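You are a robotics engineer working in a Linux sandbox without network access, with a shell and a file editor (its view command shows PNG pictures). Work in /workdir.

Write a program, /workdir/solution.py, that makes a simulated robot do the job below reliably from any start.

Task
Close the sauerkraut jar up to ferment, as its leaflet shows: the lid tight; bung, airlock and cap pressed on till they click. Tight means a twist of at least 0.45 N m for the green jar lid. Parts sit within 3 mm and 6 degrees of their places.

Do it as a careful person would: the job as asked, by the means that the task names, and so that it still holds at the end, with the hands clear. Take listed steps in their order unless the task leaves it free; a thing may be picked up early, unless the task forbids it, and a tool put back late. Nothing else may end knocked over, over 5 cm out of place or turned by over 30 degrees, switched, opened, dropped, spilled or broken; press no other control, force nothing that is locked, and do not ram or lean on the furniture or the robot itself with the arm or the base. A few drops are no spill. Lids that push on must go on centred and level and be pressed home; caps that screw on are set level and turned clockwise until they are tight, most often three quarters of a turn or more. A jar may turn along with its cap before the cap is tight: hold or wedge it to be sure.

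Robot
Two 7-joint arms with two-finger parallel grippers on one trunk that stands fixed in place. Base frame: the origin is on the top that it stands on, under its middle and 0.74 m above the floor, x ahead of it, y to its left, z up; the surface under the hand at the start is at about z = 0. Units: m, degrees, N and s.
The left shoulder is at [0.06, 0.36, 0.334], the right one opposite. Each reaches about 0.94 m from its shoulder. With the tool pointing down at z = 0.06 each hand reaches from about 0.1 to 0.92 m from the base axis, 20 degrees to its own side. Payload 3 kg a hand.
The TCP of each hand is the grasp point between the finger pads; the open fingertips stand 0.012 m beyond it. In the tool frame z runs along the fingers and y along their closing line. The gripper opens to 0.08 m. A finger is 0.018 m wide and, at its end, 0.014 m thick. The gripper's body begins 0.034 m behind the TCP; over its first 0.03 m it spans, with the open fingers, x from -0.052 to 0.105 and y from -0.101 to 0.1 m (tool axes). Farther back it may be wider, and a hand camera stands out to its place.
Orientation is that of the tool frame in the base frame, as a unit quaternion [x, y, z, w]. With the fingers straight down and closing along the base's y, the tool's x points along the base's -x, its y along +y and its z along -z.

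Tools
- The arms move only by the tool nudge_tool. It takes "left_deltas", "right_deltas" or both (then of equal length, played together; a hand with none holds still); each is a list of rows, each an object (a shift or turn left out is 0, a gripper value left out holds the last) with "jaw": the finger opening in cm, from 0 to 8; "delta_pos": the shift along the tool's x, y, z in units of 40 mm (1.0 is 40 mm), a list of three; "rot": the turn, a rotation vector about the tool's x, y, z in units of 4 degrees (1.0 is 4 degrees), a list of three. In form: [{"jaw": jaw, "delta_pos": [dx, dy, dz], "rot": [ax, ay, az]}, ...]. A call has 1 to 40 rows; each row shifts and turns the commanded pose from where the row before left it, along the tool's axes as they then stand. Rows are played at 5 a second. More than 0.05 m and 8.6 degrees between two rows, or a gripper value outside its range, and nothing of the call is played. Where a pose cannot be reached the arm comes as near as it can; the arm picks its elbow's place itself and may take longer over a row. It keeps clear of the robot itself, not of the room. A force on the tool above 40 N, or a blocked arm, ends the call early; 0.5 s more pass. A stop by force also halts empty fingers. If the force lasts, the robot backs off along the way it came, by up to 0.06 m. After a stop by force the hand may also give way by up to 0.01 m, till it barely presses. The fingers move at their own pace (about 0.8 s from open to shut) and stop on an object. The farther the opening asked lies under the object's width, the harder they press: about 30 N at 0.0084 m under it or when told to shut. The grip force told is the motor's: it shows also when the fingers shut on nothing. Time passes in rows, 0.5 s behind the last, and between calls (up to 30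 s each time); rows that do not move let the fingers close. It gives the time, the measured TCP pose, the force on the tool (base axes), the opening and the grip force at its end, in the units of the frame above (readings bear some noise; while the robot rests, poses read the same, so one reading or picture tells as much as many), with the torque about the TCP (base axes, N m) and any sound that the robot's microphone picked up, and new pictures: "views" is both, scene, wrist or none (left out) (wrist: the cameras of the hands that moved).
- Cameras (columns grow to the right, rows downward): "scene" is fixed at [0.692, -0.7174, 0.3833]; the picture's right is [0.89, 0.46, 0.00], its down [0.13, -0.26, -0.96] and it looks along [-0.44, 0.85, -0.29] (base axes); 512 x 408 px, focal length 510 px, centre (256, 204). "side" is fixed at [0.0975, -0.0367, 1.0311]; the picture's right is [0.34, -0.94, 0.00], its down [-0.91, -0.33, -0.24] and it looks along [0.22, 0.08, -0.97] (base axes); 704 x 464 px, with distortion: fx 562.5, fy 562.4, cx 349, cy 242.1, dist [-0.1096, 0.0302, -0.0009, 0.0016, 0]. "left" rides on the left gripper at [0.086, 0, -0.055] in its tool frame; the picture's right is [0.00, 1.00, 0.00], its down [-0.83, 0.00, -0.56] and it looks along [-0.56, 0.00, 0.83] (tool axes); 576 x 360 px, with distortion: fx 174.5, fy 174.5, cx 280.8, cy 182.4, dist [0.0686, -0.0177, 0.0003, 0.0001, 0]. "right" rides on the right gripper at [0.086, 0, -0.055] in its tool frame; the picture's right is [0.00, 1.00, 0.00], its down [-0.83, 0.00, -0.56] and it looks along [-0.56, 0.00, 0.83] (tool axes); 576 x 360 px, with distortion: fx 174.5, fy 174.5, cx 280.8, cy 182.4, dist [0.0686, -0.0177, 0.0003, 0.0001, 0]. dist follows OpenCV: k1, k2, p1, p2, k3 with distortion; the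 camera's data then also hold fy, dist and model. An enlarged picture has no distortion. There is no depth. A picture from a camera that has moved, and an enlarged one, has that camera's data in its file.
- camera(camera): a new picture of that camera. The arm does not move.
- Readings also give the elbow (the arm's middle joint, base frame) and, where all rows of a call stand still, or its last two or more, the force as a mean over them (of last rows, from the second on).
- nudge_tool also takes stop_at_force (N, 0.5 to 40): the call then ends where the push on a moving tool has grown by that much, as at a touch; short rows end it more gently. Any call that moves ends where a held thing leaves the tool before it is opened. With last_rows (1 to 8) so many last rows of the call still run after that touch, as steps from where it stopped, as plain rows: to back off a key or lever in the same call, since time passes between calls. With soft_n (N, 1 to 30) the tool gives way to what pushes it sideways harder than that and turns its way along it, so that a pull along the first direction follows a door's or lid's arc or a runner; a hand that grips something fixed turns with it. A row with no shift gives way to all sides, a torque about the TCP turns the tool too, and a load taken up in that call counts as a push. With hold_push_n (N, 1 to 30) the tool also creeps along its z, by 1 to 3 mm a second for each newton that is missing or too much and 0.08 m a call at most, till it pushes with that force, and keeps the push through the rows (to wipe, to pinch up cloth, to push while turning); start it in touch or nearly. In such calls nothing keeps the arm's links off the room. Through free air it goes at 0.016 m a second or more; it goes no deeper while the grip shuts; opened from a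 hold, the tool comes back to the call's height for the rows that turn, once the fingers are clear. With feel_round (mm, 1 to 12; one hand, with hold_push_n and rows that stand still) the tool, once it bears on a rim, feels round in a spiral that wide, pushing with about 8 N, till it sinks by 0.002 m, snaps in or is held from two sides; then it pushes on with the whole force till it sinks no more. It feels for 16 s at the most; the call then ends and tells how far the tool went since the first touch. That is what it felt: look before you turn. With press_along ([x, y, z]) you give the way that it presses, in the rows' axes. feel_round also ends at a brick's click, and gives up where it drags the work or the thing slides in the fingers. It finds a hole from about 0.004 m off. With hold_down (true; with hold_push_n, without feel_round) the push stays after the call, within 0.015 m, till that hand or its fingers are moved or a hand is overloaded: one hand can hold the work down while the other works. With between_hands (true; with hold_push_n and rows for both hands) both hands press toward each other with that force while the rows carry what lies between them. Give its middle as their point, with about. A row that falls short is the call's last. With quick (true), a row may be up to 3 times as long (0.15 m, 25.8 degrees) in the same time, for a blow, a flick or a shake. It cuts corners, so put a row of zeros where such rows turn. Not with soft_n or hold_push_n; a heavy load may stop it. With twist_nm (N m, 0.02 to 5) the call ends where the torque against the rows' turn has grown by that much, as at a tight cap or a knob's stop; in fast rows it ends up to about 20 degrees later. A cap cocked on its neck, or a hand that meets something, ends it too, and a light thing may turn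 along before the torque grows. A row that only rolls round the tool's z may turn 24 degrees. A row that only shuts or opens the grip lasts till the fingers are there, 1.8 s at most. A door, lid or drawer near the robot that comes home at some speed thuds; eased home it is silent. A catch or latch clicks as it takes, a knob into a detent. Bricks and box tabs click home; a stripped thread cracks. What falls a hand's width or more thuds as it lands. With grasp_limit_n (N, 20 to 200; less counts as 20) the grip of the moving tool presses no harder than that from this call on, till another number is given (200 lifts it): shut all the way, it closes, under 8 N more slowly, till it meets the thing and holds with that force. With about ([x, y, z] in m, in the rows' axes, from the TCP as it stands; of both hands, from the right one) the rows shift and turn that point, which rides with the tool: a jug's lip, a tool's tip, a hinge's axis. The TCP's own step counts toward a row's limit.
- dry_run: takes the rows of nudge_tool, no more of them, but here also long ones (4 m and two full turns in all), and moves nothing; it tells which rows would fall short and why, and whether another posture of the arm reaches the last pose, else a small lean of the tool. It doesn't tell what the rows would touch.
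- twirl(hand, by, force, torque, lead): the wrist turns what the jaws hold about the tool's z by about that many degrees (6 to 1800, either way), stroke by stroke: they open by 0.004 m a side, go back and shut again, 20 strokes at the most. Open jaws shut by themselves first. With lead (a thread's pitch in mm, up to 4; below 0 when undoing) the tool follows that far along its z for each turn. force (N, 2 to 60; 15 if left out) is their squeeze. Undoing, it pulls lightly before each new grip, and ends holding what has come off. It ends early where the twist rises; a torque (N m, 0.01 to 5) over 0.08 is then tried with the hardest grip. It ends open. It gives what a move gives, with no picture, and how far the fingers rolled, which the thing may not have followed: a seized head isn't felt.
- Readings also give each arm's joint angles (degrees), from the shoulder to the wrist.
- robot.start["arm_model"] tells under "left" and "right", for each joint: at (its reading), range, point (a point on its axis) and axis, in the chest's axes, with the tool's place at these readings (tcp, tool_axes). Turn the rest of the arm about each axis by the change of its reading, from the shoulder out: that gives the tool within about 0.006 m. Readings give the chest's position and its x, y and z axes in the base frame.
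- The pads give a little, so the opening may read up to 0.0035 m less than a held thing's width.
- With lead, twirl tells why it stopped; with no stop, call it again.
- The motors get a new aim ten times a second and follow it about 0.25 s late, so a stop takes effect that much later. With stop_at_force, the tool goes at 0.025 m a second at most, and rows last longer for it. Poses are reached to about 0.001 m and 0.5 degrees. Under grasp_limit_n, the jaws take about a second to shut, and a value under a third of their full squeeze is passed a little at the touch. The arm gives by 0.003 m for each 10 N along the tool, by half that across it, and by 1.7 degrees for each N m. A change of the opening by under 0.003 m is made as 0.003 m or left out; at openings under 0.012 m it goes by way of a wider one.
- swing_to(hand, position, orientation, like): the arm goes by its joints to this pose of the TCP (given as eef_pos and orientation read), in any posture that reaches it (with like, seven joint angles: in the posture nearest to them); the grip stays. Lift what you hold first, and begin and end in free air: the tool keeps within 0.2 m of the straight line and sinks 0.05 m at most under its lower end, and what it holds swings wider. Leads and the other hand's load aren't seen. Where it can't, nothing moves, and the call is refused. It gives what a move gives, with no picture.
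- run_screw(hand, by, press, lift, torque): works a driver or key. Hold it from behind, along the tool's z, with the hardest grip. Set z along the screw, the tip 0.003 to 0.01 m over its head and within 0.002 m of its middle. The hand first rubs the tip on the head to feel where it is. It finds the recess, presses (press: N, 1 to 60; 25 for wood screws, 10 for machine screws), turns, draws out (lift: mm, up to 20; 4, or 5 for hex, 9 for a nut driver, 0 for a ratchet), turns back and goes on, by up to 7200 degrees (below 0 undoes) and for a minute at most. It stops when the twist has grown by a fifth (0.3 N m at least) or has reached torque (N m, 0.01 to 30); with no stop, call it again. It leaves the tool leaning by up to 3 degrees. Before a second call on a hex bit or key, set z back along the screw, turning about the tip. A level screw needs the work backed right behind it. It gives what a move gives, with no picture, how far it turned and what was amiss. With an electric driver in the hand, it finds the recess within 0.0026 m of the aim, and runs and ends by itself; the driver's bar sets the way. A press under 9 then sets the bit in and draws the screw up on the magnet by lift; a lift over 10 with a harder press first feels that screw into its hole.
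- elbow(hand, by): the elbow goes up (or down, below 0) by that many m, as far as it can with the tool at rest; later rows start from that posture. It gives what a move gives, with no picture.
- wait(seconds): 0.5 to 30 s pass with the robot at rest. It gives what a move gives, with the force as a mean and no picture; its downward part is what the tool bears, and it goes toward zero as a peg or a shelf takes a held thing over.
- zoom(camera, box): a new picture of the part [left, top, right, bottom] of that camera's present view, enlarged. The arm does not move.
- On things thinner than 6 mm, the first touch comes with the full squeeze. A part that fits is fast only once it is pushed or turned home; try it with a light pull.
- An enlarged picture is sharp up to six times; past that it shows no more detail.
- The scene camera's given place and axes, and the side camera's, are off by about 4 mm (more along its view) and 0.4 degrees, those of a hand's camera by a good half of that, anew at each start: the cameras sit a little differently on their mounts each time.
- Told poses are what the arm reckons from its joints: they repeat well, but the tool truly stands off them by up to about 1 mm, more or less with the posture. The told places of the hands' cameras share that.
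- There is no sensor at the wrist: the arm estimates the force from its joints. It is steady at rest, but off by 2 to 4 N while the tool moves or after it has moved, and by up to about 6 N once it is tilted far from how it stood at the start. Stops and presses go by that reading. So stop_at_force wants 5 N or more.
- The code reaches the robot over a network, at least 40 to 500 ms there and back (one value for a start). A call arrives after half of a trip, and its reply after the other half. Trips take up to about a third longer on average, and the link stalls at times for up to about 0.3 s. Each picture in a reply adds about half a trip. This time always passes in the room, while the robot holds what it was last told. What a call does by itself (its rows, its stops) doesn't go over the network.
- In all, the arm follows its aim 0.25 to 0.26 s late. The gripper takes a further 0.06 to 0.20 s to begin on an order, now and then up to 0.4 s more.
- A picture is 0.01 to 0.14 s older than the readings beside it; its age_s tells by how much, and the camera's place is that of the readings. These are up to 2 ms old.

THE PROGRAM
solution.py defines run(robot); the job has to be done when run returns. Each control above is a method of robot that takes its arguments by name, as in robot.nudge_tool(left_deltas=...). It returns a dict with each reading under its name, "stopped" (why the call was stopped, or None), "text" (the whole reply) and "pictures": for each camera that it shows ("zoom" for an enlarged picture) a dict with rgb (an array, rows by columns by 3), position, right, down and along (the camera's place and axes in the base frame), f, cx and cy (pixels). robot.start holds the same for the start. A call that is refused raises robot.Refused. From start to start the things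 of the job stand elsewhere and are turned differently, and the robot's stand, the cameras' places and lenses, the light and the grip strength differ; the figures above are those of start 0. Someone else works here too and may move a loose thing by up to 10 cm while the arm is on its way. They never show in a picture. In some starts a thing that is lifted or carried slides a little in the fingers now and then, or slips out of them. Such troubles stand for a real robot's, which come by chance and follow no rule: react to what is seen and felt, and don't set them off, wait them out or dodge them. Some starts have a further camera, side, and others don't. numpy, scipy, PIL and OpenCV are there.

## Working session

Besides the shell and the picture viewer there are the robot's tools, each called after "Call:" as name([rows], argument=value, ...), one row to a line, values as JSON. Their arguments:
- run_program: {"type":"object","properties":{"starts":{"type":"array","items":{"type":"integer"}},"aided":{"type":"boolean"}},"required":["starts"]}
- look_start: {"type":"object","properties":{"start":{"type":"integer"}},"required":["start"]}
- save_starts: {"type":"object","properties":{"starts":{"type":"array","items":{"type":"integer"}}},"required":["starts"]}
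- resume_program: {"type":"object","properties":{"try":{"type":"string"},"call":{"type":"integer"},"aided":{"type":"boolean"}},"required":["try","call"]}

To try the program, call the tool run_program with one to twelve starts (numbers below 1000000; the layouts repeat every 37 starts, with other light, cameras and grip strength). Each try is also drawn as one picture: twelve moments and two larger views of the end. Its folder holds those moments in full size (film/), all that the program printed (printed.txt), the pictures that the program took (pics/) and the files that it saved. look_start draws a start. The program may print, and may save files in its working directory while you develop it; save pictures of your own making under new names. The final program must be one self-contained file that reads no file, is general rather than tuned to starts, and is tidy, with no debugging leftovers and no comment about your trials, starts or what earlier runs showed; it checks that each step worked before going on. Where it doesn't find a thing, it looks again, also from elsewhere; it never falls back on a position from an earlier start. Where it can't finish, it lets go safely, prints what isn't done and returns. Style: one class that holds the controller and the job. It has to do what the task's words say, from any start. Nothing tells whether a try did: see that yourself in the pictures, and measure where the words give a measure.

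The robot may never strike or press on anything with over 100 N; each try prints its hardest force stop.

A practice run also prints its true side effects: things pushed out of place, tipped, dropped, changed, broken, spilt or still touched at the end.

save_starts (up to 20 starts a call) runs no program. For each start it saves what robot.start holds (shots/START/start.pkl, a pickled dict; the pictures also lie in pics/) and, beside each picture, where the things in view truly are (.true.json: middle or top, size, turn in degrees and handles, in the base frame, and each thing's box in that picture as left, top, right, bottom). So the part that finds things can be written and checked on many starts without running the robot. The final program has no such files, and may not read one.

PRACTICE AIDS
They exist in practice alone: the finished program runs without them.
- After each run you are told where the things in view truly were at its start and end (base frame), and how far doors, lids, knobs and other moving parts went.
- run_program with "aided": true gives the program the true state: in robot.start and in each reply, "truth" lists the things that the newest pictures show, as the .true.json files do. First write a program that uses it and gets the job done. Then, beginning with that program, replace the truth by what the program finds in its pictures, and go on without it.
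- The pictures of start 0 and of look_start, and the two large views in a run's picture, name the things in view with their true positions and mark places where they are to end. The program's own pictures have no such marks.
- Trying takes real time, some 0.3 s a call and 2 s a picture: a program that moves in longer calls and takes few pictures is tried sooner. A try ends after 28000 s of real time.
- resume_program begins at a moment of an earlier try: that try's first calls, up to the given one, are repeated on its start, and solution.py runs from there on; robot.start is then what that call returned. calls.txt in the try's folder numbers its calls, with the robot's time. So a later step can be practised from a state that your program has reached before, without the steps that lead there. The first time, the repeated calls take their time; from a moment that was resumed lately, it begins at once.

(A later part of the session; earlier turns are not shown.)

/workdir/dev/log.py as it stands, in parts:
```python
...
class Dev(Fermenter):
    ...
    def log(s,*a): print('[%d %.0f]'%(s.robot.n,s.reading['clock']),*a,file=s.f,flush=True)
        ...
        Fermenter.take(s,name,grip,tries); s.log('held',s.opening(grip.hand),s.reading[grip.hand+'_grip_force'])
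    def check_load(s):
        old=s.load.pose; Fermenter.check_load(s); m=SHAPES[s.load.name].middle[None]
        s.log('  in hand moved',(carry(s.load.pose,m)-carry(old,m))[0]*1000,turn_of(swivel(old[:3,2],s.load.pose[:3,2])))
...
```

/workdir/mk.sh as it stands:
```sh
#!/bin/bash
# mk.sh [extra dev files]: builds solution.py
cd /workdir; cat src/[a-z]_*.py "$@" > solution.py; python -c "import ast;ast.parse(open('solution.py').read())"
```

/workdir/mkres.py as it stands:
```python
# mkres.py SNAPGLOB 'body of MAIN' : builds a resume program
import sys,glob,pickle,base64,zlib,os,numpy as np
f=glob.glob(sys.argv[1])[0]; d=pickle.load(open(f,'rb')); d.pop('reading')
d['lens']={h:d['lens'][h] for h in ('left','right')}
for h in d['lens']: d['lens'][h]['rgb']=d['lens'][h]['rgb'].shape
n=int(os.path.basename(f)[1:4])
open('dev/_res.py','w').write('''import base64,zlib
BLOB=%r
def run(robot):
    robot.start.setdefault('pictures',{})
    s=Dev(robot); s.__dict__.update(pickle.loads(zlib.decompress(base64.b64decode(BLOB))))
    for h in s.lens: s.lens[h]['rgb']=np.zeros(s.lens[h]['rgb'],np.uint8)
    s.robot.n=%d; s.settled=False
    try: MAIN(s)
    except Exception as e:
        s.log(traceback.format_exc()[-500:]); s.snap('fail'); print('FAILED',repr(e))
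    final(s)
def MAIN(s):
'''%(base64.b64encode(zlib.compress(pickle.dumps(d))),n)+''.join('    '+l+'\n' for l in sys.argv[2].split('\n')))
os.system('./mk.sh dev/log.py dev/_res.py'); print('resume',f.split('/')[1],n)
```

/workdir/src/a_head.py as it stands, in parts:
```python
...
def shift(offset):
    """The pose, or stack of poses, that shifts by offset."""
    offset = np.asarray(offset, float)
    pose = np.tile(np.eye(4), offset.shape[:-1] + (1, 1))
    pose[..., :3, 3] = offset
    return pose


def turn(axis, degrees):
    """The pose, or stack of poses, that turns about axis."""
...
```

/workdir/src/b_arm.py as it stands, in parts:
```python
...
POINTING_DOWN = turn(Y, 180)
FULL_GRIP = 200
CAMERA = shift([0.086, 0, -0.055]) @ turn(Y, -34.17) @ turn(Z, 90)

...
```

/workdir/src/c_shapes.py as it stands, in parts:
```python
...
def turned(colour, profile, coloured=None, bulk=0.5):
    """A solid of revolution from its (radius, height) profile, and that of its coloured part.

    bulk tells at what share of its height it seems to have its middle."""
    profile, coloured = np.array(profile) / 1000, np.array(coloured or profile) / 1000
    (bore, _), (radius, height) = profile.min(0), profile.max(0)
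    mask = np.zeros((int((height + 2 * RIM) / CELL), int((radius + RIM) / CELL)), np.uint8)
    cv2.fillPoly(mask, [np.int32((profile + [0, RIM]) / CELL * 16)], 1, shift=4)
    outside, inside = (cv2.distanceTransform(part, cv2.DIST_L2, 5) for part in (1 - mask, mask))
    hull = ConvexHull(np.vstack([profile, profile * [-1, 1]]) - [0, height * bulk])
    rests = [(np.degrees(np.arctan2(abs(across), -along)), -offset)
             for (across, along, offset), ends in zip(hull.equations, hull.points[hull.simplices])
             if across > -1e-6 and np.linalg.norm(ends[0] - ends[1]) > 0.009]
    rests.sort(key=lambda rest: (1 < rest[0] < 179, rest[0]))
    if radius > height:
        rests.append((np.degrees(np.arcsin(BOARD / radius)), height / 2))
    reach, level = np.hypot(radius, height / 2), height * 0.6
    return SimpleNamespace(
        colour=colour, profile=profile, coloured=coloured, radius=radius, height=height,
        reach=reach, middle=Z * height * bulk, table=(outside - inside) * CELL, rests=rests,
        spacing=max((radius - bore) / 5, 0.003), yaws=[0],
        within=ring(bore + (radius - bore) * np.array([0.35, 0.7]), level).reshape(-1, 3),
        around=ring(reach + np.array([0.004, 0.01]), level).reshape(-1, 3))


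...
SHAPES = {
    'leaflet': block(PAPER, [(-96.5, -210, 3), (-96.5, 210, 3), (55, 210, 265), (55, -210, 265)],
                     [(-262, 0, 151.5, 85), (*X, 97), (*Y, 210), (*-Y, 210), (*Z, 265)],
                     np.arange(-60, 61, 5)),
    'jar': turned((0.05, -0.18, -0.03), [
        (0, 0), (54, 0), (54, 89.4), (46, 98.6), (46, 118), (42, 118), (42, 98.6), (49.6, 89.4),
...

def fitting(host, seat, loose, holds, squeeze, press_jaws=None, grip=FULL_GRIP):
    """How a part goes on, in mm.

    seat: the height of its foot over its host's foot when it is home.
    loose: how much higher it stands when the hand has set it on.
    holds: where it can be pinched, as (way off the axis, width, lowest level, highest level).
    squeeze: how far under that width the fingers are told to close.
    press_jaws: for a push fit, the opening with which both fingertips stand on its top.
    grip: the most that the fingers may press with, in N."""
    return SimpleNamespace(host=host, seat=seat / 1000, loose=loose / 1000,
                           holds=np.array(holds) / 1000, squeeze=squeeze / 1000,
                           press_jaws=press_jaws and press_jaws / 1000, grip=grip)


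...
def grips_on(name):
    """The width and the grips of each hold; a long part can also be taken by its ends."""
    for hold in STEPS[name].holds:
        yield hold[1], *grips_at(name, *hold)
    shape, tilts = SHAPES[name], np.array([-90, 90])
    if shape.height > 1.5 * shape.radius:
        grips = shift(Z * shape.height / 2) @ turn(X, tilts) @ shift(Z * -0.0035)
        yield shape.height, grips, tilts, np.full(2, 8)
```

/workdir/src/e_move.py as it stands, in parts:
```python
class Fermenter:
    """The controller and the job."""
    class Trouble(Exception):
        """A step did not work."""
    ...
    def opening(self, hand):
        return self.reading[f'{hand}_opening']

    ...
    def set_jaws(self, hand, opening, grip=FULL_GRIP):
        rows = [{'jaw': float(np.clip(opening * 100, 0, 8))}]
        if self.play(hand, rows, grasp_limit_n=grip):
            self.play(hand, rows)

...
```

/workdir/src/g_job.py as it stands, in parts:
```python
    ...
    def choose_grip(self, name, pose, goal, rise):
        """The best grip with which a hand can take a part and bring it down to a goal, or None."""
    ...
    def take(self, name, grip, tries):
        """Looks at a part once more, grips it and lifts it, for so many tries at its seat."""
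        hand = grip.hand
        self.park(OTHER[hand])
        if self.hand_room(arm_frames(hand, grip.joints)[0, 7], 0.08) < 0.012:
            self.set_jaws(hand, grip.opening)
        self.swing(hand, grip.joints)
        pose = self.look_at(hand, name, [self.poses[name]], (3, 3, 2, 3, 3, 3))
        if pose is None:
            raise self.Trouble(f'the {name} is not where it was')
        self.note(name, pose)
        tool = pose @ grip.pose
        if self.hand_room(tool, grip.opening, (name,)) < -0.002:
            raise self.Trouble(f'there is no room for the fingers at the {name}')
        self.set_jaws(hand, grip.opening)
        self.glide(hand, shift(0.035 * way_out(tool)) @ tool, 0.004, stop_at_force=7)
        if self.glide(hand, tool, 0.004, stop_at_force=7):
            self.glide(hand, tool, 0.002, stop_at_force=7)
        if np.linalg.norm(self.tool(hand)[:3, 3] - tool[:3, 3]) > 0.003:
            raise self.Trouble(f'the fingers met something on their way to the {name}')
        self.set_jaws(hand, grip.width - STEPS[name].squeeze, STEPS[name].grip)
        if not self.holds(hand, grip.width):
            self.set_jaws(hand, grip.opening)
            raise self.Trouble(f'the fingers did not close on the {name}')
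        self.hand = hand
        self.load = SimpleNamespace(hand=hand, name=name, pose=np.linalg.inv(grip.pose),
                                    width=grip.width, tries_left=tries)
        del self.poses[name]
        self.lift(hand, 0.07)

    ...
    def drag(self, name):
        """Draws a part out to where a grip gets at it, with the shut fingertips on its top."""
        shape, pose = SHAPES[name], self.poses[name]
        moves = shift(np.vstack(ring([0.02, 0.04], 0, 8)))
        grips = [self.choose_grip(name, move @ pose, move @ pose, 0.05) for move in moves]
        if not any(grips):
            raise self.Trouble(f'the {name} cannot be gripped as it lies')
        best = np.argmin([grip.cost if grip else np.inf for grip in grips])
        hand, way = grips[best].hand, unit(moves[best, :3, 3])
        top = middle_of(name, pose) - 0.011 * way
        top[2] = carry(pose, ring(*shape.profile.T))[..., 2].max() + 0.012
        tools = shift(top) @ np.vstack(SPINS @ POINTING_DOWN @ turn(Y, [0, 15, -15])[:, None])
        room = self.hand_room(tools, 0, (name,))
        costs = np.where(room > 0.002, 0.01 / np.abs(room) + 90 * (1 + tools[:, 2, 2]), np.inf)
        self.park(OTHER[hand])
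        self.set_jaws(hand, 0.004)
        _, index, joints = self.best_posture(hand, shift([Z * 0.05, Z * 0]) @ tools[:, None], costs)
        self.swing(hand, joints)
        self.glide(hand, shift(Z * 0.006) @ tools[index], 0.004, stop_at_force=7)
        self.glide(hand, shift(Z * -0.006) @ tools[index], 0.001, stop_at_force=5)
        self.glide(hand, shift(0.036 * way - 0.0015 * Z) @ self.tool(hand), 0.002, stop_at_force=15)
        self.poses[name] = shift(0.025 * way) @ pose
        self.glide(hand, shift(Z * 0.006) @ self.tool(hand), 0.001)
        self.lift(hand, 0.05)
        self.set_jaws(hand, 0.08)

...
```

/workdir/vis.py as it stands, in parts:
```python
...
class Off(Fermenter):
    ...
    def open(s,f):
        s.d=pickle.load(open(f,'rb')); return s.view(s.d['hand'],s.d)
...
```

```bash
cd /workdir; ./lg 076_start7 210 | head -120
```

```text
/workdir/runs/076_start7
[259 388] === add body
[262 392] v0 inspect body OK sup 0.76 fill 0.79 at [ 493.6 -168.4   17.6] tilt 90.8 err [-0.4  0.6 -0.4] 91 0.9s
[262 392] * LAY ANEW body
[262 392] take body right tcp [-3.  -1.8 37.5] tilt 150 open 0.08 [   2.9   16.5   14.8  140.2 -117.    12.3  -50. ]
[266 429] v1 take body OK sup 0.85 fill 0.86 at [ 492.8 -168.2   18. ] tilt 91.9 err [-1.2  0.8  0. ] 91 0.1s
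[271 437] * TROUBLE Trouble('the fingers did not close on the body') 
[272 439] === add body
[276 444] v2 inspect body OK sup 0.82 fill 0.86 at [ 493.1 -170.4   17.7] tilt 90.7 err [-0.9  0.6 -0.3] 91 0.8s
[276 444] * LAY ANEW body
[276 444] take body right tcp [-3.  -1.7 37.5] tilt 150 open 0.08 [  71.    24.9  -40.6  155.8    2.8  -20.4 -146. ]
[280 480] v3 take body OK sup 0.86 fill 0.86 at [ 492.1 -169.8   17.7] tilt 91.9 err [-1.9  1.2 -0.3] 91 0.1s
[285 488] * TROUBLE Trouble('the fingers did not close on the body') 
[286 490] === add body
[289 493] v4 inspect body OK sup 0.81 fill 0.86 at [ 493.5 -172.5   17.5] tilt 90.0 err [-0.5  0.5 -0.5] 90 0.8s
[289 493] * LAY ANEW body
[289 493] take body right tcp [-3.  -1.8 37.5] tilt 149 open 0.08 [  63.    23.   -28.3  154.7   23.   -20.4 -164. ]
[292 527] v5 take body OK sup 0.87 fill 0.86 at [ 492.8 -171.6   18. ] tilt 91.2 err [-1.2  1.4 -0. ] 90 0.1s
[297 536] * TROUBLE Trouble('the fingers did not close on the body') 
[298 538] === add body
[301 542] v6 inspect body OK sup 0.82 fill 0.85 at [ 492.6 -175.5   17.4] tilt 90.5 err [-1.4  0.5 -0.6] 91 0.8s
[301 542] * LAY ANEW body
[301 542] take body right tcp [-3.  -1.8 37.5] tilt 150 open 0.08 [  37.4   17.1  -19.4  138.2 -121.8    5.2  -38. ]
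[306 579] v7 take body OK sup 0.86 fill 0.86 at [ 492.3 -175.2   18. ] tilt 91.8 err [-1.7  0.8  0. ] 91 0.1s
[311 588] * TROUBLE Trouble('the fingers did not close on the body') 
[311 588] the fingers did not close on the body
[311 588] === add bell
[312 588] !! MOVED body [0.494, -0.179, 0.018] 91 -> [0.468, -0.156, 0.02] 79
[315 594] v8 inspect bell OK sup 0.97 fill 0.77 at [ 396.9 -147.5   26.5] tilt 0.1 err [-0.1  0.5 -0.5] 0 0.6s
[315 594] * LAY ANEW bell
[315 594] * LAY drag bell
[319 633]     right {'stop_at_force': 5} stopped in row 9  F F [-0.5 -1.7 -1.5] T [0.17, -0.02, -0.09] at [ 405.  -139.3   56.3]
[320 633] !! MOVED bell [0.397, -0.148, 0.027] 0 -> [0.379, -0.167, 0.027] 0
[326 645] v9 inspect bell OK sup 0.99 fill 0.75 at [ 377.6 -165.8   26.6] tilt 0.1 err [-0.4  1.2 -0.4] 0 0.6s
[326 645] * LAY ANEW bell
[326 645] * LAY drag bell
[330 685]     right {'stop_at_force': 5} stopped in row 9  F F [-1.2 -2.4  1. ] T [0.32, -0.13, -0.04] at [ 370.  -157.8   56.3]
[331 685] !! MOVED bell [0.378, -0.167, 0.027] 0 -> [0.398, -0.186, 0.027] 0
[337 698] v10 inspect bell OK sup 0.97 fill 0.59 at [ 397.9 -186.    26.5] tilt 0.1 err [-1.1  1.  -0.5] 0 0.6s
[337 698] * LAY ANEW bell
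[337 698] * LAY drag bell
[341 736]     right {'stop_at_force': 5} stopped in row 9  F F [-0.8 -0.3  0.2] T [0.06, 0.01, -0.11] at [ 409.5 -186.1   56. ]
[342 736] !! MOVED bell [0.399, -0.187, 0.027] 0 -> [0.377, -0.186, 0.027] 0
[348 749] v11 inspect bell OK sup 0.98 fill 0.73 at [ 376.4 -185.2   26.4] tilt 0.1 err [-0.6  0.8 -0.6] 0 0.6s
[348 749] * LAY ANEW bell
[348 749] * LAY drag bell
[352 788]     right {'stop_at_force': 5} stopped in row 9  F F [-0.4 -0.6  1.6] T [0.14, 0.05, 0.0] at [ 384.7 -192.7   56.4]
[353 788] !! MOVED bell [0.377, -0.186, 0.027] 0 -> [0.357, -0.165, 0.027] 0
[356 798] * TROUBLE Trouble('the bell does not stay as it is laid') 
[356 798] === add bell
[359 801] v12 inspect bell OK sup 0.98 fill 0.73 at [ 356.3 -164.5   26.5] tilt 0.1 err [-0.7  0.5 -0.5] 0 0.6s
[359 801] * LAY ANEW bell
[359 801] * LAY drag bell
[363 840]     right {'stop_at_force': 5} stopped in row 8  F F [-1.3 -0.3  1.1] T [0.07, 0.0, 0.02] at [ 355.7 -175.3   56.2]
[364 840] !! MOVED bell [0.357, -0.165, 0.027] 0 -> [0.359, -0.143, 0.027] 0
[370 852] v13 inspect bell OK sup 0.98 fill 0.76 at [ 358.2 -142.    26.7] tilt 0.0 err [-0.8  1.  -0.3] 0 0.6s
[370 852] * LAY ANEW bell
[370 852] * LAY drag bell
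[374 892]     right {'stop_at_force': 5} stopped in row 9  F F [-2.  -2.5  0.6] T [0.28, -0.07, -0.05] at [ 358.4 -131.1   56.3]
[375 892] !! MOVED bell [0.359, -0.143, 0.027] 0 -> [0.361, -0.171, 0.027] 0
[381 905] v14 inspect bell OK sup 0.97 fill 0.75 at [ 359.6 -170.8   26.5] tilt 0.0 err [-0.4  0.2 -0.5] 0 0.7s
[381 905] * LAY ANEW bell
[381 905] * LAY drag bell
[385 943]     right {'stop_at_force': 5} stopped in row 8  F F [-0.3 -0.4  0.7] T [0.01, 0.11, -0.02] at [ 348.9 -170.9   56.1]
[386 943] !! MOVED bell [0.36, -0.171, 0.027] 0 -> [0.385, -0.17, 0.027] 0
[392 956] v15 inspect bell OK sup 0.97 fill 0.62 at [ 384.6 -169.    26.6] tilt 0.1 err [-0.4  1.  -0.4] 0 0.6s
[392 956] * LAY ANEW bell
[392 956] * LAY drag bell
[396 995]     right {'stop_at_force': 5} stopped in row 10  F F [-1.8  0.   0.3] T [-0.15, -0.06, -0.06] at [ 392.7 -176.4   56.3]
[397 995] !! MOVED bell [0.385, -0.17, 0.027] 0 -> [0.369, -0.151, 0.027] 0
[400 1005] * TROUBLE Trouble('the bell does not stay as it is laid') 
[400 1005] === add bell
[403 1008] v16 inspect bell OK sup 0.96 fill 0.56 at [ 367.5 -150.4   26.3] tilt 0.1 err [-0.5  0.6 -0.7] 0 0.6s
[403 1008] * LAY ANEW bell
[403 1008] * LAY drag bell
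[407 1047]     right {'stop_at_force': 5} stopped in row 9  F F [-1.1 -2.2  2.6] T [0.09, 0.12, -0.05] at [ 367.7 -139.    56.4]
[408 1047] !! MOVED bell [0.368, -0.151, 0.027] 0 -> [0.369, -0.179, 0.027] 0
[414 1061] v17 inspect bell OK sup 0.98 fill 0.61 at [ 368.4 -178.6   26.4] tilt 0.1 err [-0.6  0.4 -0.6] 0 0.6s
[414 1061] * LAY ANEW bell
[414 1061] * LAY drag bell
[418 1100]     right {'stop_at_force': 5} stopped in row 8  F F [-1.3  0.2  2.6] T [0.01, -0.05, -0.23] at [ 376.4 -186.1   56.4]
[419 1100] !! MOVED bell [0.369, -0.179, 0.027] 0 -> [0.351, -0.159, 0.027] 0
[425 1112] v18 inspect bell OK sup 0.95 fill 0.54 at [ 350.6 -159.    26.5] tilt 0.1 err [-0.4  0.  -0.5] 0 0.6s
[425 1112] * LAY ANEW bell
[425 1112] * LAY drag bell
[429 1151]     right {'stop_at_force': 5} stopped in row 8  F F [-2.4 -1.1  1. ] T [0.01, -0.11, -0.14] at [ 343.3 -150.8   56.3]
[430 1151] !! MOVED bell [0.351, -0.159, 0.027] 0 -> [0.37, -0.179, 0.027] 0
[436 1164] v19 inspect bell OK sup 0.98 fill 0.60 at [ 369.4 -179.3   26.4] tilt 0.1 err [-0.6  0.7 -0.6] 0 0.6s
[436 1164] * LAY ANEW bell
[436 1164] * LAY drag bell
[440 1203]     right {'stop_at_force': 5} stopped in row 8  F F [-1.8 -1.5  0.7] T [0.15, -0.07, -0.03] at [ 377.4 -187.1   56.2]
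[441 1203] !! MOVED bell [0.37, -0.18, 0.027] 0 -> [0.35, -0.161, 0.027] 0
[444 1213] * TROUBLE Trouble('the bell does not stay as it is laid') 
[444 1213] === add bell
[447 1216] v20 inspect bell OK sup 0.98 fill 0.62 at [ 349.3 -160.2   26.5] tilt 0.1 err [-0.7  0.8 -0.5] 0 0.6s
[447 1216] * LAY ANEW bell
[447 1216] * LAY drag bell
[452 1257]     right {'stop_at_force': 5} stopped in row 8  F F [-0.6 -0.6  1.5] T [0.08, 0.1, -0.05] at [ 349.5 -149.    56.2]
[453 1257] !! MOVED bell [0.35, -0.161, 0.027] 0 -> [0.351, -0.183, 0.027] 0
[459 1270] v21 inspect bell OK sup 0.97 fill 0.66 at [ 349.8 -184.8   26.4] tilt 0.3 err [-1.2 -0.8 -0.6] 0 0.6s
[459 1270] * LAY ANEW bell
[459 1270] * LAY drag bell
[463 1309]     right {'stop_at_force': 5} stopped in row 7  F F [-1.2 -0.5  0.3] T [0.03, -0.02, -0.11] at [ 342.3 -177.2   56.4]
[464 1309] !! MOVED bell [0.351, -0.184, 0.027] 0 -> [0.368, -0.199, 0.027] 0
[470 1322] v22 inspect bell OK sup 0.96 fill 0.27 at [ 367.8 -200.8   26.6] tilt 0.4 err [-0.2 -0.8 -0.4] 0 0.6s
[470 1322] * LAY ANEW bell
[470 1322] * LAY drag bell
[474 1363]     right {'stop_at_force': 5} stopped in row 9  F F [ 0.  -1.2  1.6] T [0.17, 0.1, -0.08] at [ 368.  -211.3   56.3]
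[475 1363] !! MOVED bell [0.368, -0.2, 0.027] 0 -> [0.368, -0.174, 0.027] 0
[481 1375] v23 inspect bell OK sup 0.97 fill 0.59 at [ 367.4 -174.3   26.4] tilt 0.3 err [-0.6 -0.3 -0.6] 0 0.6s
[481 1375] * LAY ANEW bell
[481 1375] * LAY drag bell
[485 1415]     right {'stop_at_force': 5} stopped in row 9  F F [-1.9 -2.   1. ] T [0.29, -0.11, 0.03] at [ 376.4 -182.2   56.5]
[486 1415] !! MOVED bell [0.368, -0.174, 0.027] 0 -> [0.352, -0.156, 0.027] 0
[489 1425] * TROUBLE Trouble('the bell does not stay as it is laid') 
[489 1425] the bell does not stay as it is laid
[489 1425] === add cap
[493 1430] v24 inspect cap OK sup 0.98 fill 0.80 at [ 299.6 -276.    13.9] tilt 22.1 err [-0.4 -1.  -0.1] 22 0.8s
[493 1430] * LAY ANEW cap
[493 1430] * LAY drag cap
```

View /workdir/runs/076_start7/film.png

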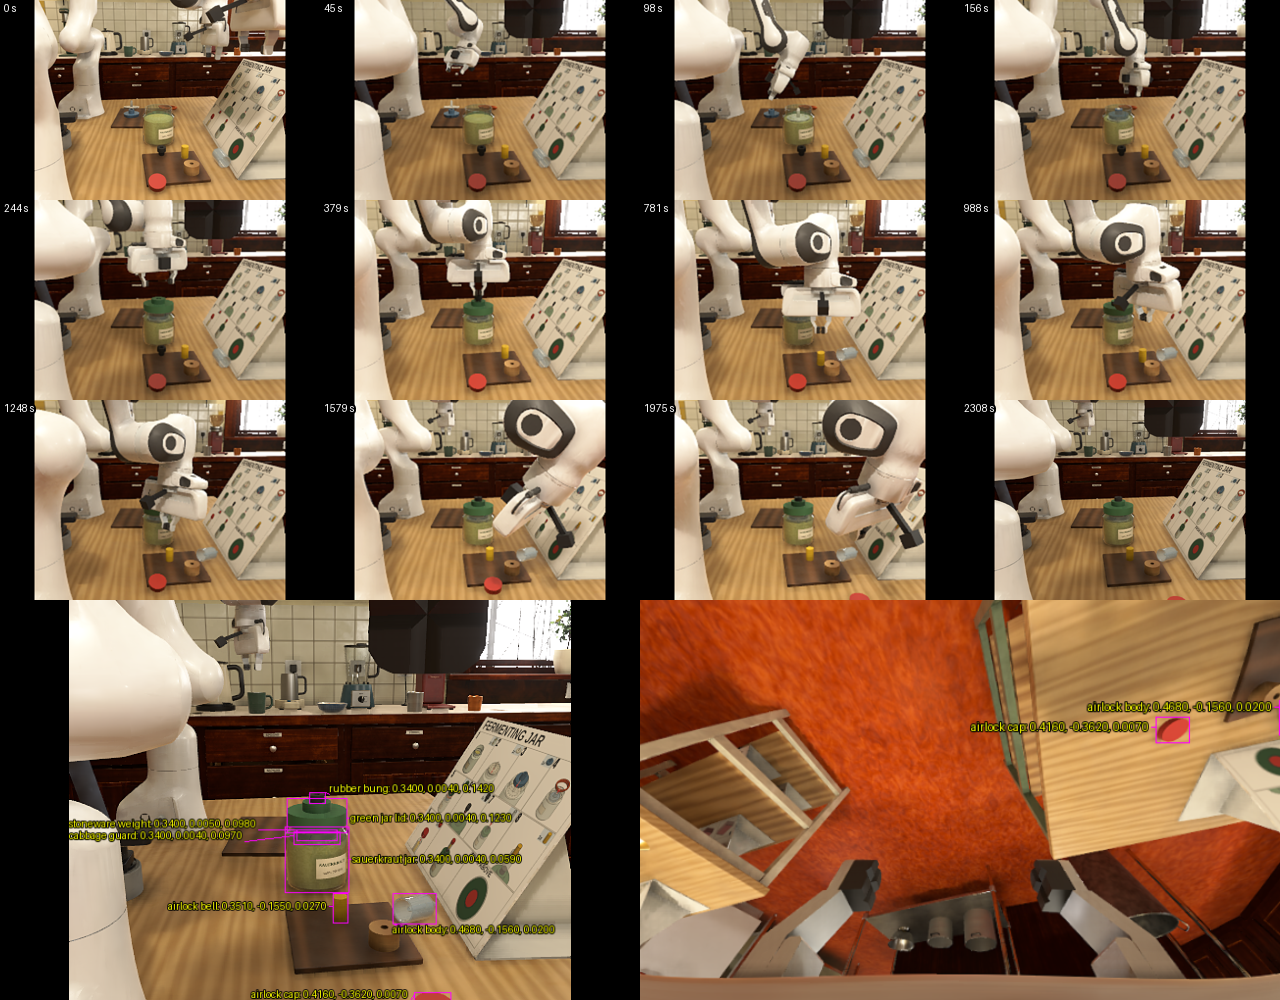

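```bash
cd /workdir; python - <<'E'
def sub(f,a,b):
    s=open(f).read(); assert s.count(a)==1,(f,a,s.count(a)); open(f,'w').write(s.replace(a,b))
c='src/c_shapes.py'; g='src/g_job.py'
s=open(c).read(); a=s.index('def fitting('); b=s.index('SPINS =')
s=s[:a]+'''def fitting(host, seat, loose, holds, grip, press_jaws=None):
    """How a part goes on, in mm.

    seat: the height of its foot over its host's foot when it is home.
    loose: how much higher it stands when the hand has set it on.
    holds: where it can be pinched, as (way off the axis, width, lowest level, highest level).
    grip: the most that the fingers may press it with, in N.
    press_jaws: for a push fit, the opening with which both fingertips stand on its top."""
    return SimpleNamespace(host=host, seat=seat / 1000, loose=loose / 1000, grip=grip,
                           holds=np.array(holds) / 1000, press_jaws=press_jaws and press_jaws / 1000)


STEPS = {
    'guard': fitting('jar', 80, 0, [(0, 12, 6, 33)], FULL_GRIP),
    'weight': fitting('guard', 4, 0, [(0, 26, 12, 28), (0, 68, 0, 11)], FULL_GRIP),
    'seal': fitting('jar', 111, 5, [(41.6, 8.5, 4, 12), (-41.6, 8.5, 4, 12)], FULL_GRIP, 72),
    'lid': fitting('jar', 105, 7.5, [(0, 47.2, 22, 37)], FULL_GRIP),
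    'bung': fitting('lid', 24, 10, [(0, 25.8, 13, 25), (0, 17.2, 2, 13)], LIGHT_GRIP, 4),
    'body': fitting('bung', 5, 8.5, [(0, 36, 26, 75)], LIGHT_GRIP, 20),
    'bell': fitting('body', 30, 19, [(0, 21, 0, 35)], LIGHT_GRIP),
    'cap': fitting('body', 66, 1.5, [(0, 42, 0, 13)], LIGHT_GRIP, 12),
}
'''.replace('''    return SimpleNamespace(host=host, seat=seat / 1000, loose=loose / 1000, grip=grip,
                           holds=np.array(holds) / 1000, press_jaws=press_jaws and press_jaws / 1000)''','''    return SimpleNamespace(
        host=host, seat=seat / 1000, loose=loose / 1000, holds=np.array(holds) / 1000, grip=grip,
        press_jaws=press_jaws and press_jaws / 1000)''')+s[b:]
open(c,'w').write(s)
sub('src/b_arm.py',"FULL_GRIP = 200\n","LIGHT_GRIP, FULL_GRIP = 20, 200\n")
sub(g,"self.set_jaws(hand, grip.width - STEPS[name].squeeze, STEPS[name].grip)","self.set_jaws(hand, 0, STEPS[name].grip)")
sub('dev/log.py',"    def check_load(s):\n","""    def set_jaws(s,hand,o,*a):
        Fermenter.set_jaws(s,hand,o,*a)
        if o==0: s.log('  shut',s.opening(hand),s.reading[hand+'_grip_force'])
    def check_load(s):
""")
E
grep -n squeeze src/*.py; python mkres.py 'runs/075_start7/s259_add_body.pkl' "m=s.persist(2,s.add,'body'); s.log(m)
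if not m:
    for k in ('bell','cap'): s.add(k)
s.withdraw()"
```

```text
resume 075_start7 259
```

Call:
resume_program(try="075_start7", call=259, aided=true)

```text
start 7: the program ran to its end; ended at 507 s after 37 calls; force stops 0; side effects: none; picture: runs/077_start7/film.png
truly, at the start (base frame, m): sauerkraut jar middle [0.341, 0.004, 0.059], turned 24.0 degrees; cabbage guard middle [0.26, 0.408, 0.023], turned -10.0 degrees; stoneware weight middle [0.256, 0.263, 0.024], turned 89.0 degrees; jar seal middle [0.433, 0.356, 0.012], turned 123.0 degrees; airlock bell middle [0.397, -0.148, 0.027], turned -90.0 degrees; green jar lid middle [0.363, 0.181, 0.028], turned -98.0 degrees; rubber bung middle [0.332, -0.125, 0.022], turned 76.0 degrees; airlock body middle [0.494, -0.169, 0.018], turned 3.0 degrees; airlock cap middle [0.3, -0.274, 0.014], turned -119.0 degrees; fermenting jar leaflet middle [0.618, -0.071, 0.133], turned -96.0 degrees; airlock board middle [0.355, -0.19, 0.017], turned -90.0 degrees; jar parts board middle [0.312, 0.248, 0.005], turned -98.0 degrees
truly, at the end (base frame, m): sauerkraut jar middle [0.34, 0.004, 0.059], turned 23.0 degrees; cabbage guard middle [0.34, 0.004, 0.097], turned -43.0 degrees; stoneware weight middle [0.34, 0.005, 0.098], turned 90.0 degrees; airlock bell middle [0.397, -0.148, 0.027], turned -90.0 degrees; green jar lid middle [0.34, 0.004, 0.123], turned 88.0 degrees; rubber bung middle [0.34, 0.004, 0.142], turned 104.0 degrees; airlock body middle [0.463, -0.201, 0.018], turned -2.0 degrees; airlock cap middle [0.3, -0.274, 0.014], turned -119.0 degrees
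```

```bash
cd /workdir; ./lg 077_start7 200 | head -60
```

```text
/workdir/runs/077_start7
[259 388] === add body
[262 392] v0 inspect body OK sup 0.77 fill 0.76 at [ 493.7 -168.4   17.6] tilt 90.8 err [-0.3  0.6 -0.4] 91 0.9s
[262 392] * LAY ANEW body
[262 392] take body right tcp [-3.1 -1.7 37.5] tilt 150 open 0.08 [   3.4   16.5   14.3  140.2 -116.8   12.3  -50. ]
[266 429] v1 take body OK sup 0.87 fill 0.83 at [ 492.5 -168.2   18.1] tilt 91.9 err [-1.5  0.8  0.1] 91 0.1s
[270 435] !! MOVED body [0.494, -0.169, 0.018] 91 -> [0.493, -0.175, 0.019] 87
[270 437]   shut 0.0613 18.0
[271 438] * TROUBLE Trouble('the fingers did not close on the body') 
[272 438] !! MOVED body [0.495, -0.176, 0.018] 90 -> [0.465, -0.187, 0.018] 90
[272 440] === add body
[273 440] !! MOVED body [0.465, -0.187, 0.018] 90 -> [0.456, -0.186, 0.018] 90
[276 445] v2 inspect body NO sup 0.36 fill 0.23 at [ 467.3 -171.7   24.2] tilt 57.7 err [11.3 14.3  6.2] 90 1.0s
[285 458] v5 inspect body OK sup 0.86 fill 0.79 at [ 455.7 -184.6   17.2] tilt 90.7 err [-0.3  1.4 -0.8] 90 0.9s
[285 458] * LAY ANEW body
[285 458] take body right tcp [-3.3  1.1 37.5] tilt 165 open 0.08 [ 28.6  13.6  -6.3 140.7  14.3  39.7  16. ]
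[288 492] v6 take body OK sup 0.86 fill 0.80 at [ 455.8 -185.3   17.9] tilt 91.6 err [-0.2  0.7 -0.1] 90 0.1s
[292 498] !! MOVED body [0.456, -0.186, 0.018] 90 -> [0.456, -0.193, 0.019] 87
[292 500]   shut 0.0613 17.6
[293 501] * TROUBLE Trouble('the fingers did not close on the body') 
[293 501] the fingers did not close on the body
[294 501] !! MOVED body [0.456, -0.194, 0.018] 90 -> [0.463, -0.201, 0.018] 90
[296 507] FINAL guard [ 0  0 97] t0 weight [ 0  1 98] t0 lid [  0   0 123] t0 bung [  0   0 142] t1 body [ 123 -205   18] t90 bell [  57 -152   27] t0 cap [ -40 -278   14] t23
```

```bash
cd /workdir; python - <<'E'
def sub(f,a,b):
    s=open(f).read(); assert s.count(a)==1,(f,a,s.count(a)); open(f,'w').write(s.replace(a,b))
c='src/c_shapes.py'; g='src/g_job.py'
sub(c,'''    """The width and the grips of each hold; a long part can also be taken by its ends."""''','''    """The width and the grips of each hold.

    A long part can also be taken by its ends, off its axis so that a pad bears on an open rim."""''')
sub(c,"turn(X, tilts) @ shift(Z * -0.0035)","turn(X, tilts) @ shift([-0.004, 0, -0.008])")
sub(g,"""        shape, pose = SHAPES[name], self.poses[name]
        moves = shift""","""        shape, pose = SHAPES[name], self.poses[name]
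        moves = shift""")
E
python mkres.py 'runs/075_start7/s259_add_body.pkl' "m=s.persist(2,s.add,'body'); s.log(m)
if not m:
    for k in ('bell','cap'): s.add(k)
s.withdraw()"
```

```text
resume 075_start7 259
```

Call:
resume_program(try="075_start7", call=259, aided=true)

```text
start 7: the program ran to its end; ended at 626 s after 125 calls; force stops 0; side effects: none; picture: runs/078_start7/film.png
truly, at the start (base frame, m): sauerkraut jar middle [0.341, 0.004, 0.059], turned 24.0 degrees; cabbage guard middle [0.26, 0.408, 0.023], turned -10.0 degrees; stoneware weight middle [0.256, 0.263, 0.024], turned 89.0 degrees; jar seal middle [0.433, 0.356, 0.012], turned 123.0 degrees; airlock bell middle [0.397, -0.148, 0.027], turned -90.0 degrees; green jar lid middle [0.363, 0.181, 0.028], turned -98.0 degrees; rubber bung middle [0.332, -0.125, 0.022], turned 76.0 degrees; airlock body middle [0.494, -0.169, 0.018], turned 3.0 degrees; airlock cap middle [0.3, -0.274, 0.014], turned -119.0 degrees; fermenting jar leaflet middle [0.618, -0.071, 0.133], turned -96.0 degrees; airlock board middle [0.355, -0.19, 0.017], turned -90.0 degrees; jar parts board middle [0.312, 0.248, 0.005], turned -98.0 degrees
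truly, at the end (base frame, m): sauerkraut jar middle [0.34, 0.004, 0.059], turned 23.0 degrees; cabbage guard middle [0.34, 0.004, 0.097], turned -43.0 degrees; stoneware weight middle [0.34, 0.005, 0.098], turned 90.0 degrees; airlock bell middle [0.339, 0.004, 0.182], turned -60.0 degrees; green jar lid middle [0.34, 0.004, 0.123], turned 88.0 degrees; rubber bung middle [0.34, 0.004, 0.141], turned 105.0 degrees; airlock body middle [0.34, 0.004, 0.172], turned -87.0 degrees; airlock cap middle [0.34, 0.004, 0.207], turned 95.0 degrees
```

```bash
cd /workdir; ./lg 078_start7 200 | head -70
```

```text
/workdir/runs/078_start7
[259 388] === add body
[262 392] v0 inspect body OK sup 0.77 fill 0.76 at [ 493.7 -168.3   17.6] tilt 90.8 err [-0.3  0.7 -0.4] 91 0.8s
[262 392] * LAY ANEW body
[262 392] take body right tcp [-8.7  2.  37.5] tilt -165 open 0.08 [ 52.7  15.3 -25.6 150.3   6.    2.2  22. ]
[265 426] v1 take body OK sup 0.83 fill 0.67 at [ 493.2 -168.3   18.2] tilt 91.7 err [-0.8  0.7  0.2] 91 0.1s
[269 434]   shut 0.0744 17.5
[270 436] held 0.0744 17.2
[272 446]     right {'stop_at_force': 6} stopped in row 34  F F [-0.3 -1.7  0. ] T [0.19, -0.07, -0.01] at [ 377.2 -367.2   23.4]
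[272 446] * let go [ 350.1 -115.1   89.9]
[278 453] v2 inspect body OK sup 0.66 fill 0.71 at [ 372.3 -373.7   17.6] tilt 89.6 err [ 0.3  0.3 -0.4] 90 0.8s
[281 460] v3 check_host bung OK sup 0.88 fill 0.61 at [339.4   3.5 142. ] tilt 0.2 err [-0.6 -0.5  0. ] 1 0.1s
[281 460] take body right tcp [ 0.  0. 67.] tilt -90 open 0.048 [ -25.3   -0.4   19.4  167.6   -0.6   12.4 -140. ]
[285 468] v4 take body OK sup 0.94 fill 0.74 at [ 371.8 -372.9   18. ] tilt 90.0 err [-0.2  1.1 -0. ] 90 0.1s
[289 476]   shut 0.0352 17.3
[290 478] held 0.0352 17.8
[294 485] v5 check_load body OK sup 0.86 fill 0.36 at [339.3   4.3 220.2] tilt 0.6 err [0.3 1.3 0.2] 0 0.3s
[294 485]   in hand moved [-0.3 -0.3 -0. ] [ 0.  -0.6  0. ]
[297 492]     right {'stop_at_force': 6} stopped in row 16  F F [ 1.5  1.5 -0.2] T [-0.48, 0.01, -0.12] at [339.5   3.7 202.4]
[297 492] * let go [0.8 0.6 0.3]
[304 502] v6 check_host lid OK sup 0.83 fill 0.51 at [339.7   3.9 123.4] tilt 0.1 err [-0.3 -0.1  0.4] 0 0.1s
[305 502] v7 seen_on_seat body OK sup 0.97 fill 0.73 at [339.3   3.9 172.7] tilt 0.3 err [-0.7 -0.1 -0.3] 0 0.1s
[305 502] * off seat body True [0.2 1.3 0.2]
[310 511]     right {}  ['heard: snap'] F [-0.1 -1.9 14. ] T [0.08, -0.01, -0.04] at [339.7   4.1 221.1]
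[310 511] * press [-0.1 -1.9 14. ] 0.2
[313 516] now guard [ 0  0 97] t0 weight [ 0  1 98] t0 body [  0   0 172] t0
[313 516] None
[313 516] === add bell
[316 518] v8 inspect bell OK sup 0.98 fill 0.72 at [ 397.  -147.6   26.5] tilt 0.0 err [-0.   0.4 -0.5] 0 0.6s
[316 518] take bell right tcp [ 0.  -0.  39.5] tilt 0 open 0.033 [ 37.5   0.9  -5.3 156.6   0.3  22.5 -14. ]
[319 524] v9 take bell OK sup 0.97 fill 0.55 at [ 397.  -147.7   26.9] tilt 0.0 err [-0.   0.3 -0.1] 0 0.1s
[323 533]   shut 0.0204 17.1
[324 535] held 0.0204 18.1
[328 539] v10 check_load bell OK sup 0.99 fill 0.37 at [340.2   4.8 256. ] tilt 0.3 err [-0.8  0.8 -0. ] 0 0.3s
[328 539]   in hand moved [-0.2 -0.8 -0.3] [ 0.1 -0.1  0. ]
[329 539] v11 check_host body OK sup 0.93 fill 0.58 at [339.6   3.8 171.4] tilt 0.2 err [-0.4 -0.2 -0.6] 0 0.1s
[332 547] * let go [ 0.3 20.2  0.1]
[338 554] v12 check_host body OK sup 0.97 fill 0.22 at [339.8   4.  171.5] tilt 0.2 err [-0.2 -0.  -0.5] 0 0.1s
[339 554] v13 seen_on_seat bell OK sup 0.79 fill -0.07 at [338.7   4.  181.5] tilt 1.2 err [-0.3 -0.  -0.5] 0 0.2s
[339 554] * off seat bell True [1.3 0.  1.5]
[339 554] * centre bell [-1.   0.4  0. ] true [-1.  0.] 0
[339 554] now guard [ 0  0 97] t0 weight [ 0  1 98] t0 bell [ -1   0 182] t0
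[339 554] === add cap
[343 561] v14 inspect cap OK sup 0.98 fill 0.72 at [ 299.4 -275.5   14. ] tilt 23.0 err [-0.6 -1.5  0. ] 23 0.8s
[343 561] take cap right tcp [ 0.  0. 15.] tilt 0 open 0.054000000000000006 [ -36.3   15.3   20.7  157.7 -129.7  -21.9 -140. ]
[348 572] v15 take cap OK sup 0.95 fill 0.66 at [ 298.6 -274.1   14.7] tilt 23.4 err [-1.4 -0.1  0.7] 23 0.1s
[352 581]   shut 0.0409 17.5
[353 583] held 0.0409 17.8
[353 583]    refused swing_to right [  2.6   3.   15.6 150.  -63.1  12.6 -99. ] it found no way there; nothing moved
[360 592] v16 check_load cap OK sup 0.99 fill 0.81 at [340.2   3.9 245.4] tilt 0.6 err [-0.8 -0.1  0.4] 1 0.4s
[360 592]   in hand moved [ 0.2 -0.8 -0.6] [ 0.2 -0.1  0. ]
[361 592] v17 check_host body OK sup 0.95 fill 0.17 at [339.5   4.  171.4] tilt 0.2 err [-0.5 -0.  -0.6] 0 0.1s
[364 599]     right {'stop_at_force': 6} stopped in row 10  F F [-1.9 -0.6  0.2] T [0.14, -0.01, -0.15] at [339.2   4.3 215.7]
[364 599] * let go [0.8 1.4 0.1]
[370 606] v18 check_host lid OK sup 0.82 fill 0.47 at [339.4   3.9 123.2] tilt 0.1 err [-0.6 -0.1  0.2] 0 0.1s
[371 606] v19 seen_on_seat cap OK sup 0.96 fill 0.81 at [339.3   3.8 207.9] tilt 0.2 err [-0.7  0.8 -0.1] 0 0.2s
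[371 606] * off seat cap True [0.2 1.7 0.4]
[376 615]     right {}  ['heard: snap'] F [-1.1 -0.2 13.4] T [-0.03, 0.14, -0.2] at [339.8   4.3 225.2]
[376 615] * press [-1.1 -0.2 13.4] 0.5
[379 620] now guard [ 0  0 97] t0 weight [ 0  1 98] t0 cap [  0   0 207] t0
[383 626] FINAL guard [ 0  0 97] t0 weight [ 0  1 98] t0 lid [  0   0 123] t0 bung [  0   0 141] t0 body [  0   0 172] t0 bell [ -1   0 182] t0 cap [  0   0 207] t0
```

```bash
cd /workdir; python - <<'E'
def sub(f,a,b):
    s=open(f).read(); assert s.count(a)==1,(f,a,s.count(a)); open(f,'w').write(s.replace(a,b))
g='src/g_job.py'
sub(g,"""        shape, pose = SHAPES[name], self.poses[name]
        moves = shift""","""        shape, pose = SHAPES[name], self.poses[name]
        if self.choose_grip(name, pose, pose, 0.05):
            raise self.Trouble(f'the {name} cannot be brought to its seat')
        moves = shift""")
E
./mk.sh dev/log.py; rm -rf runs/0[0-6]*_start*/v*.pkl
```

```text
(no output)
```

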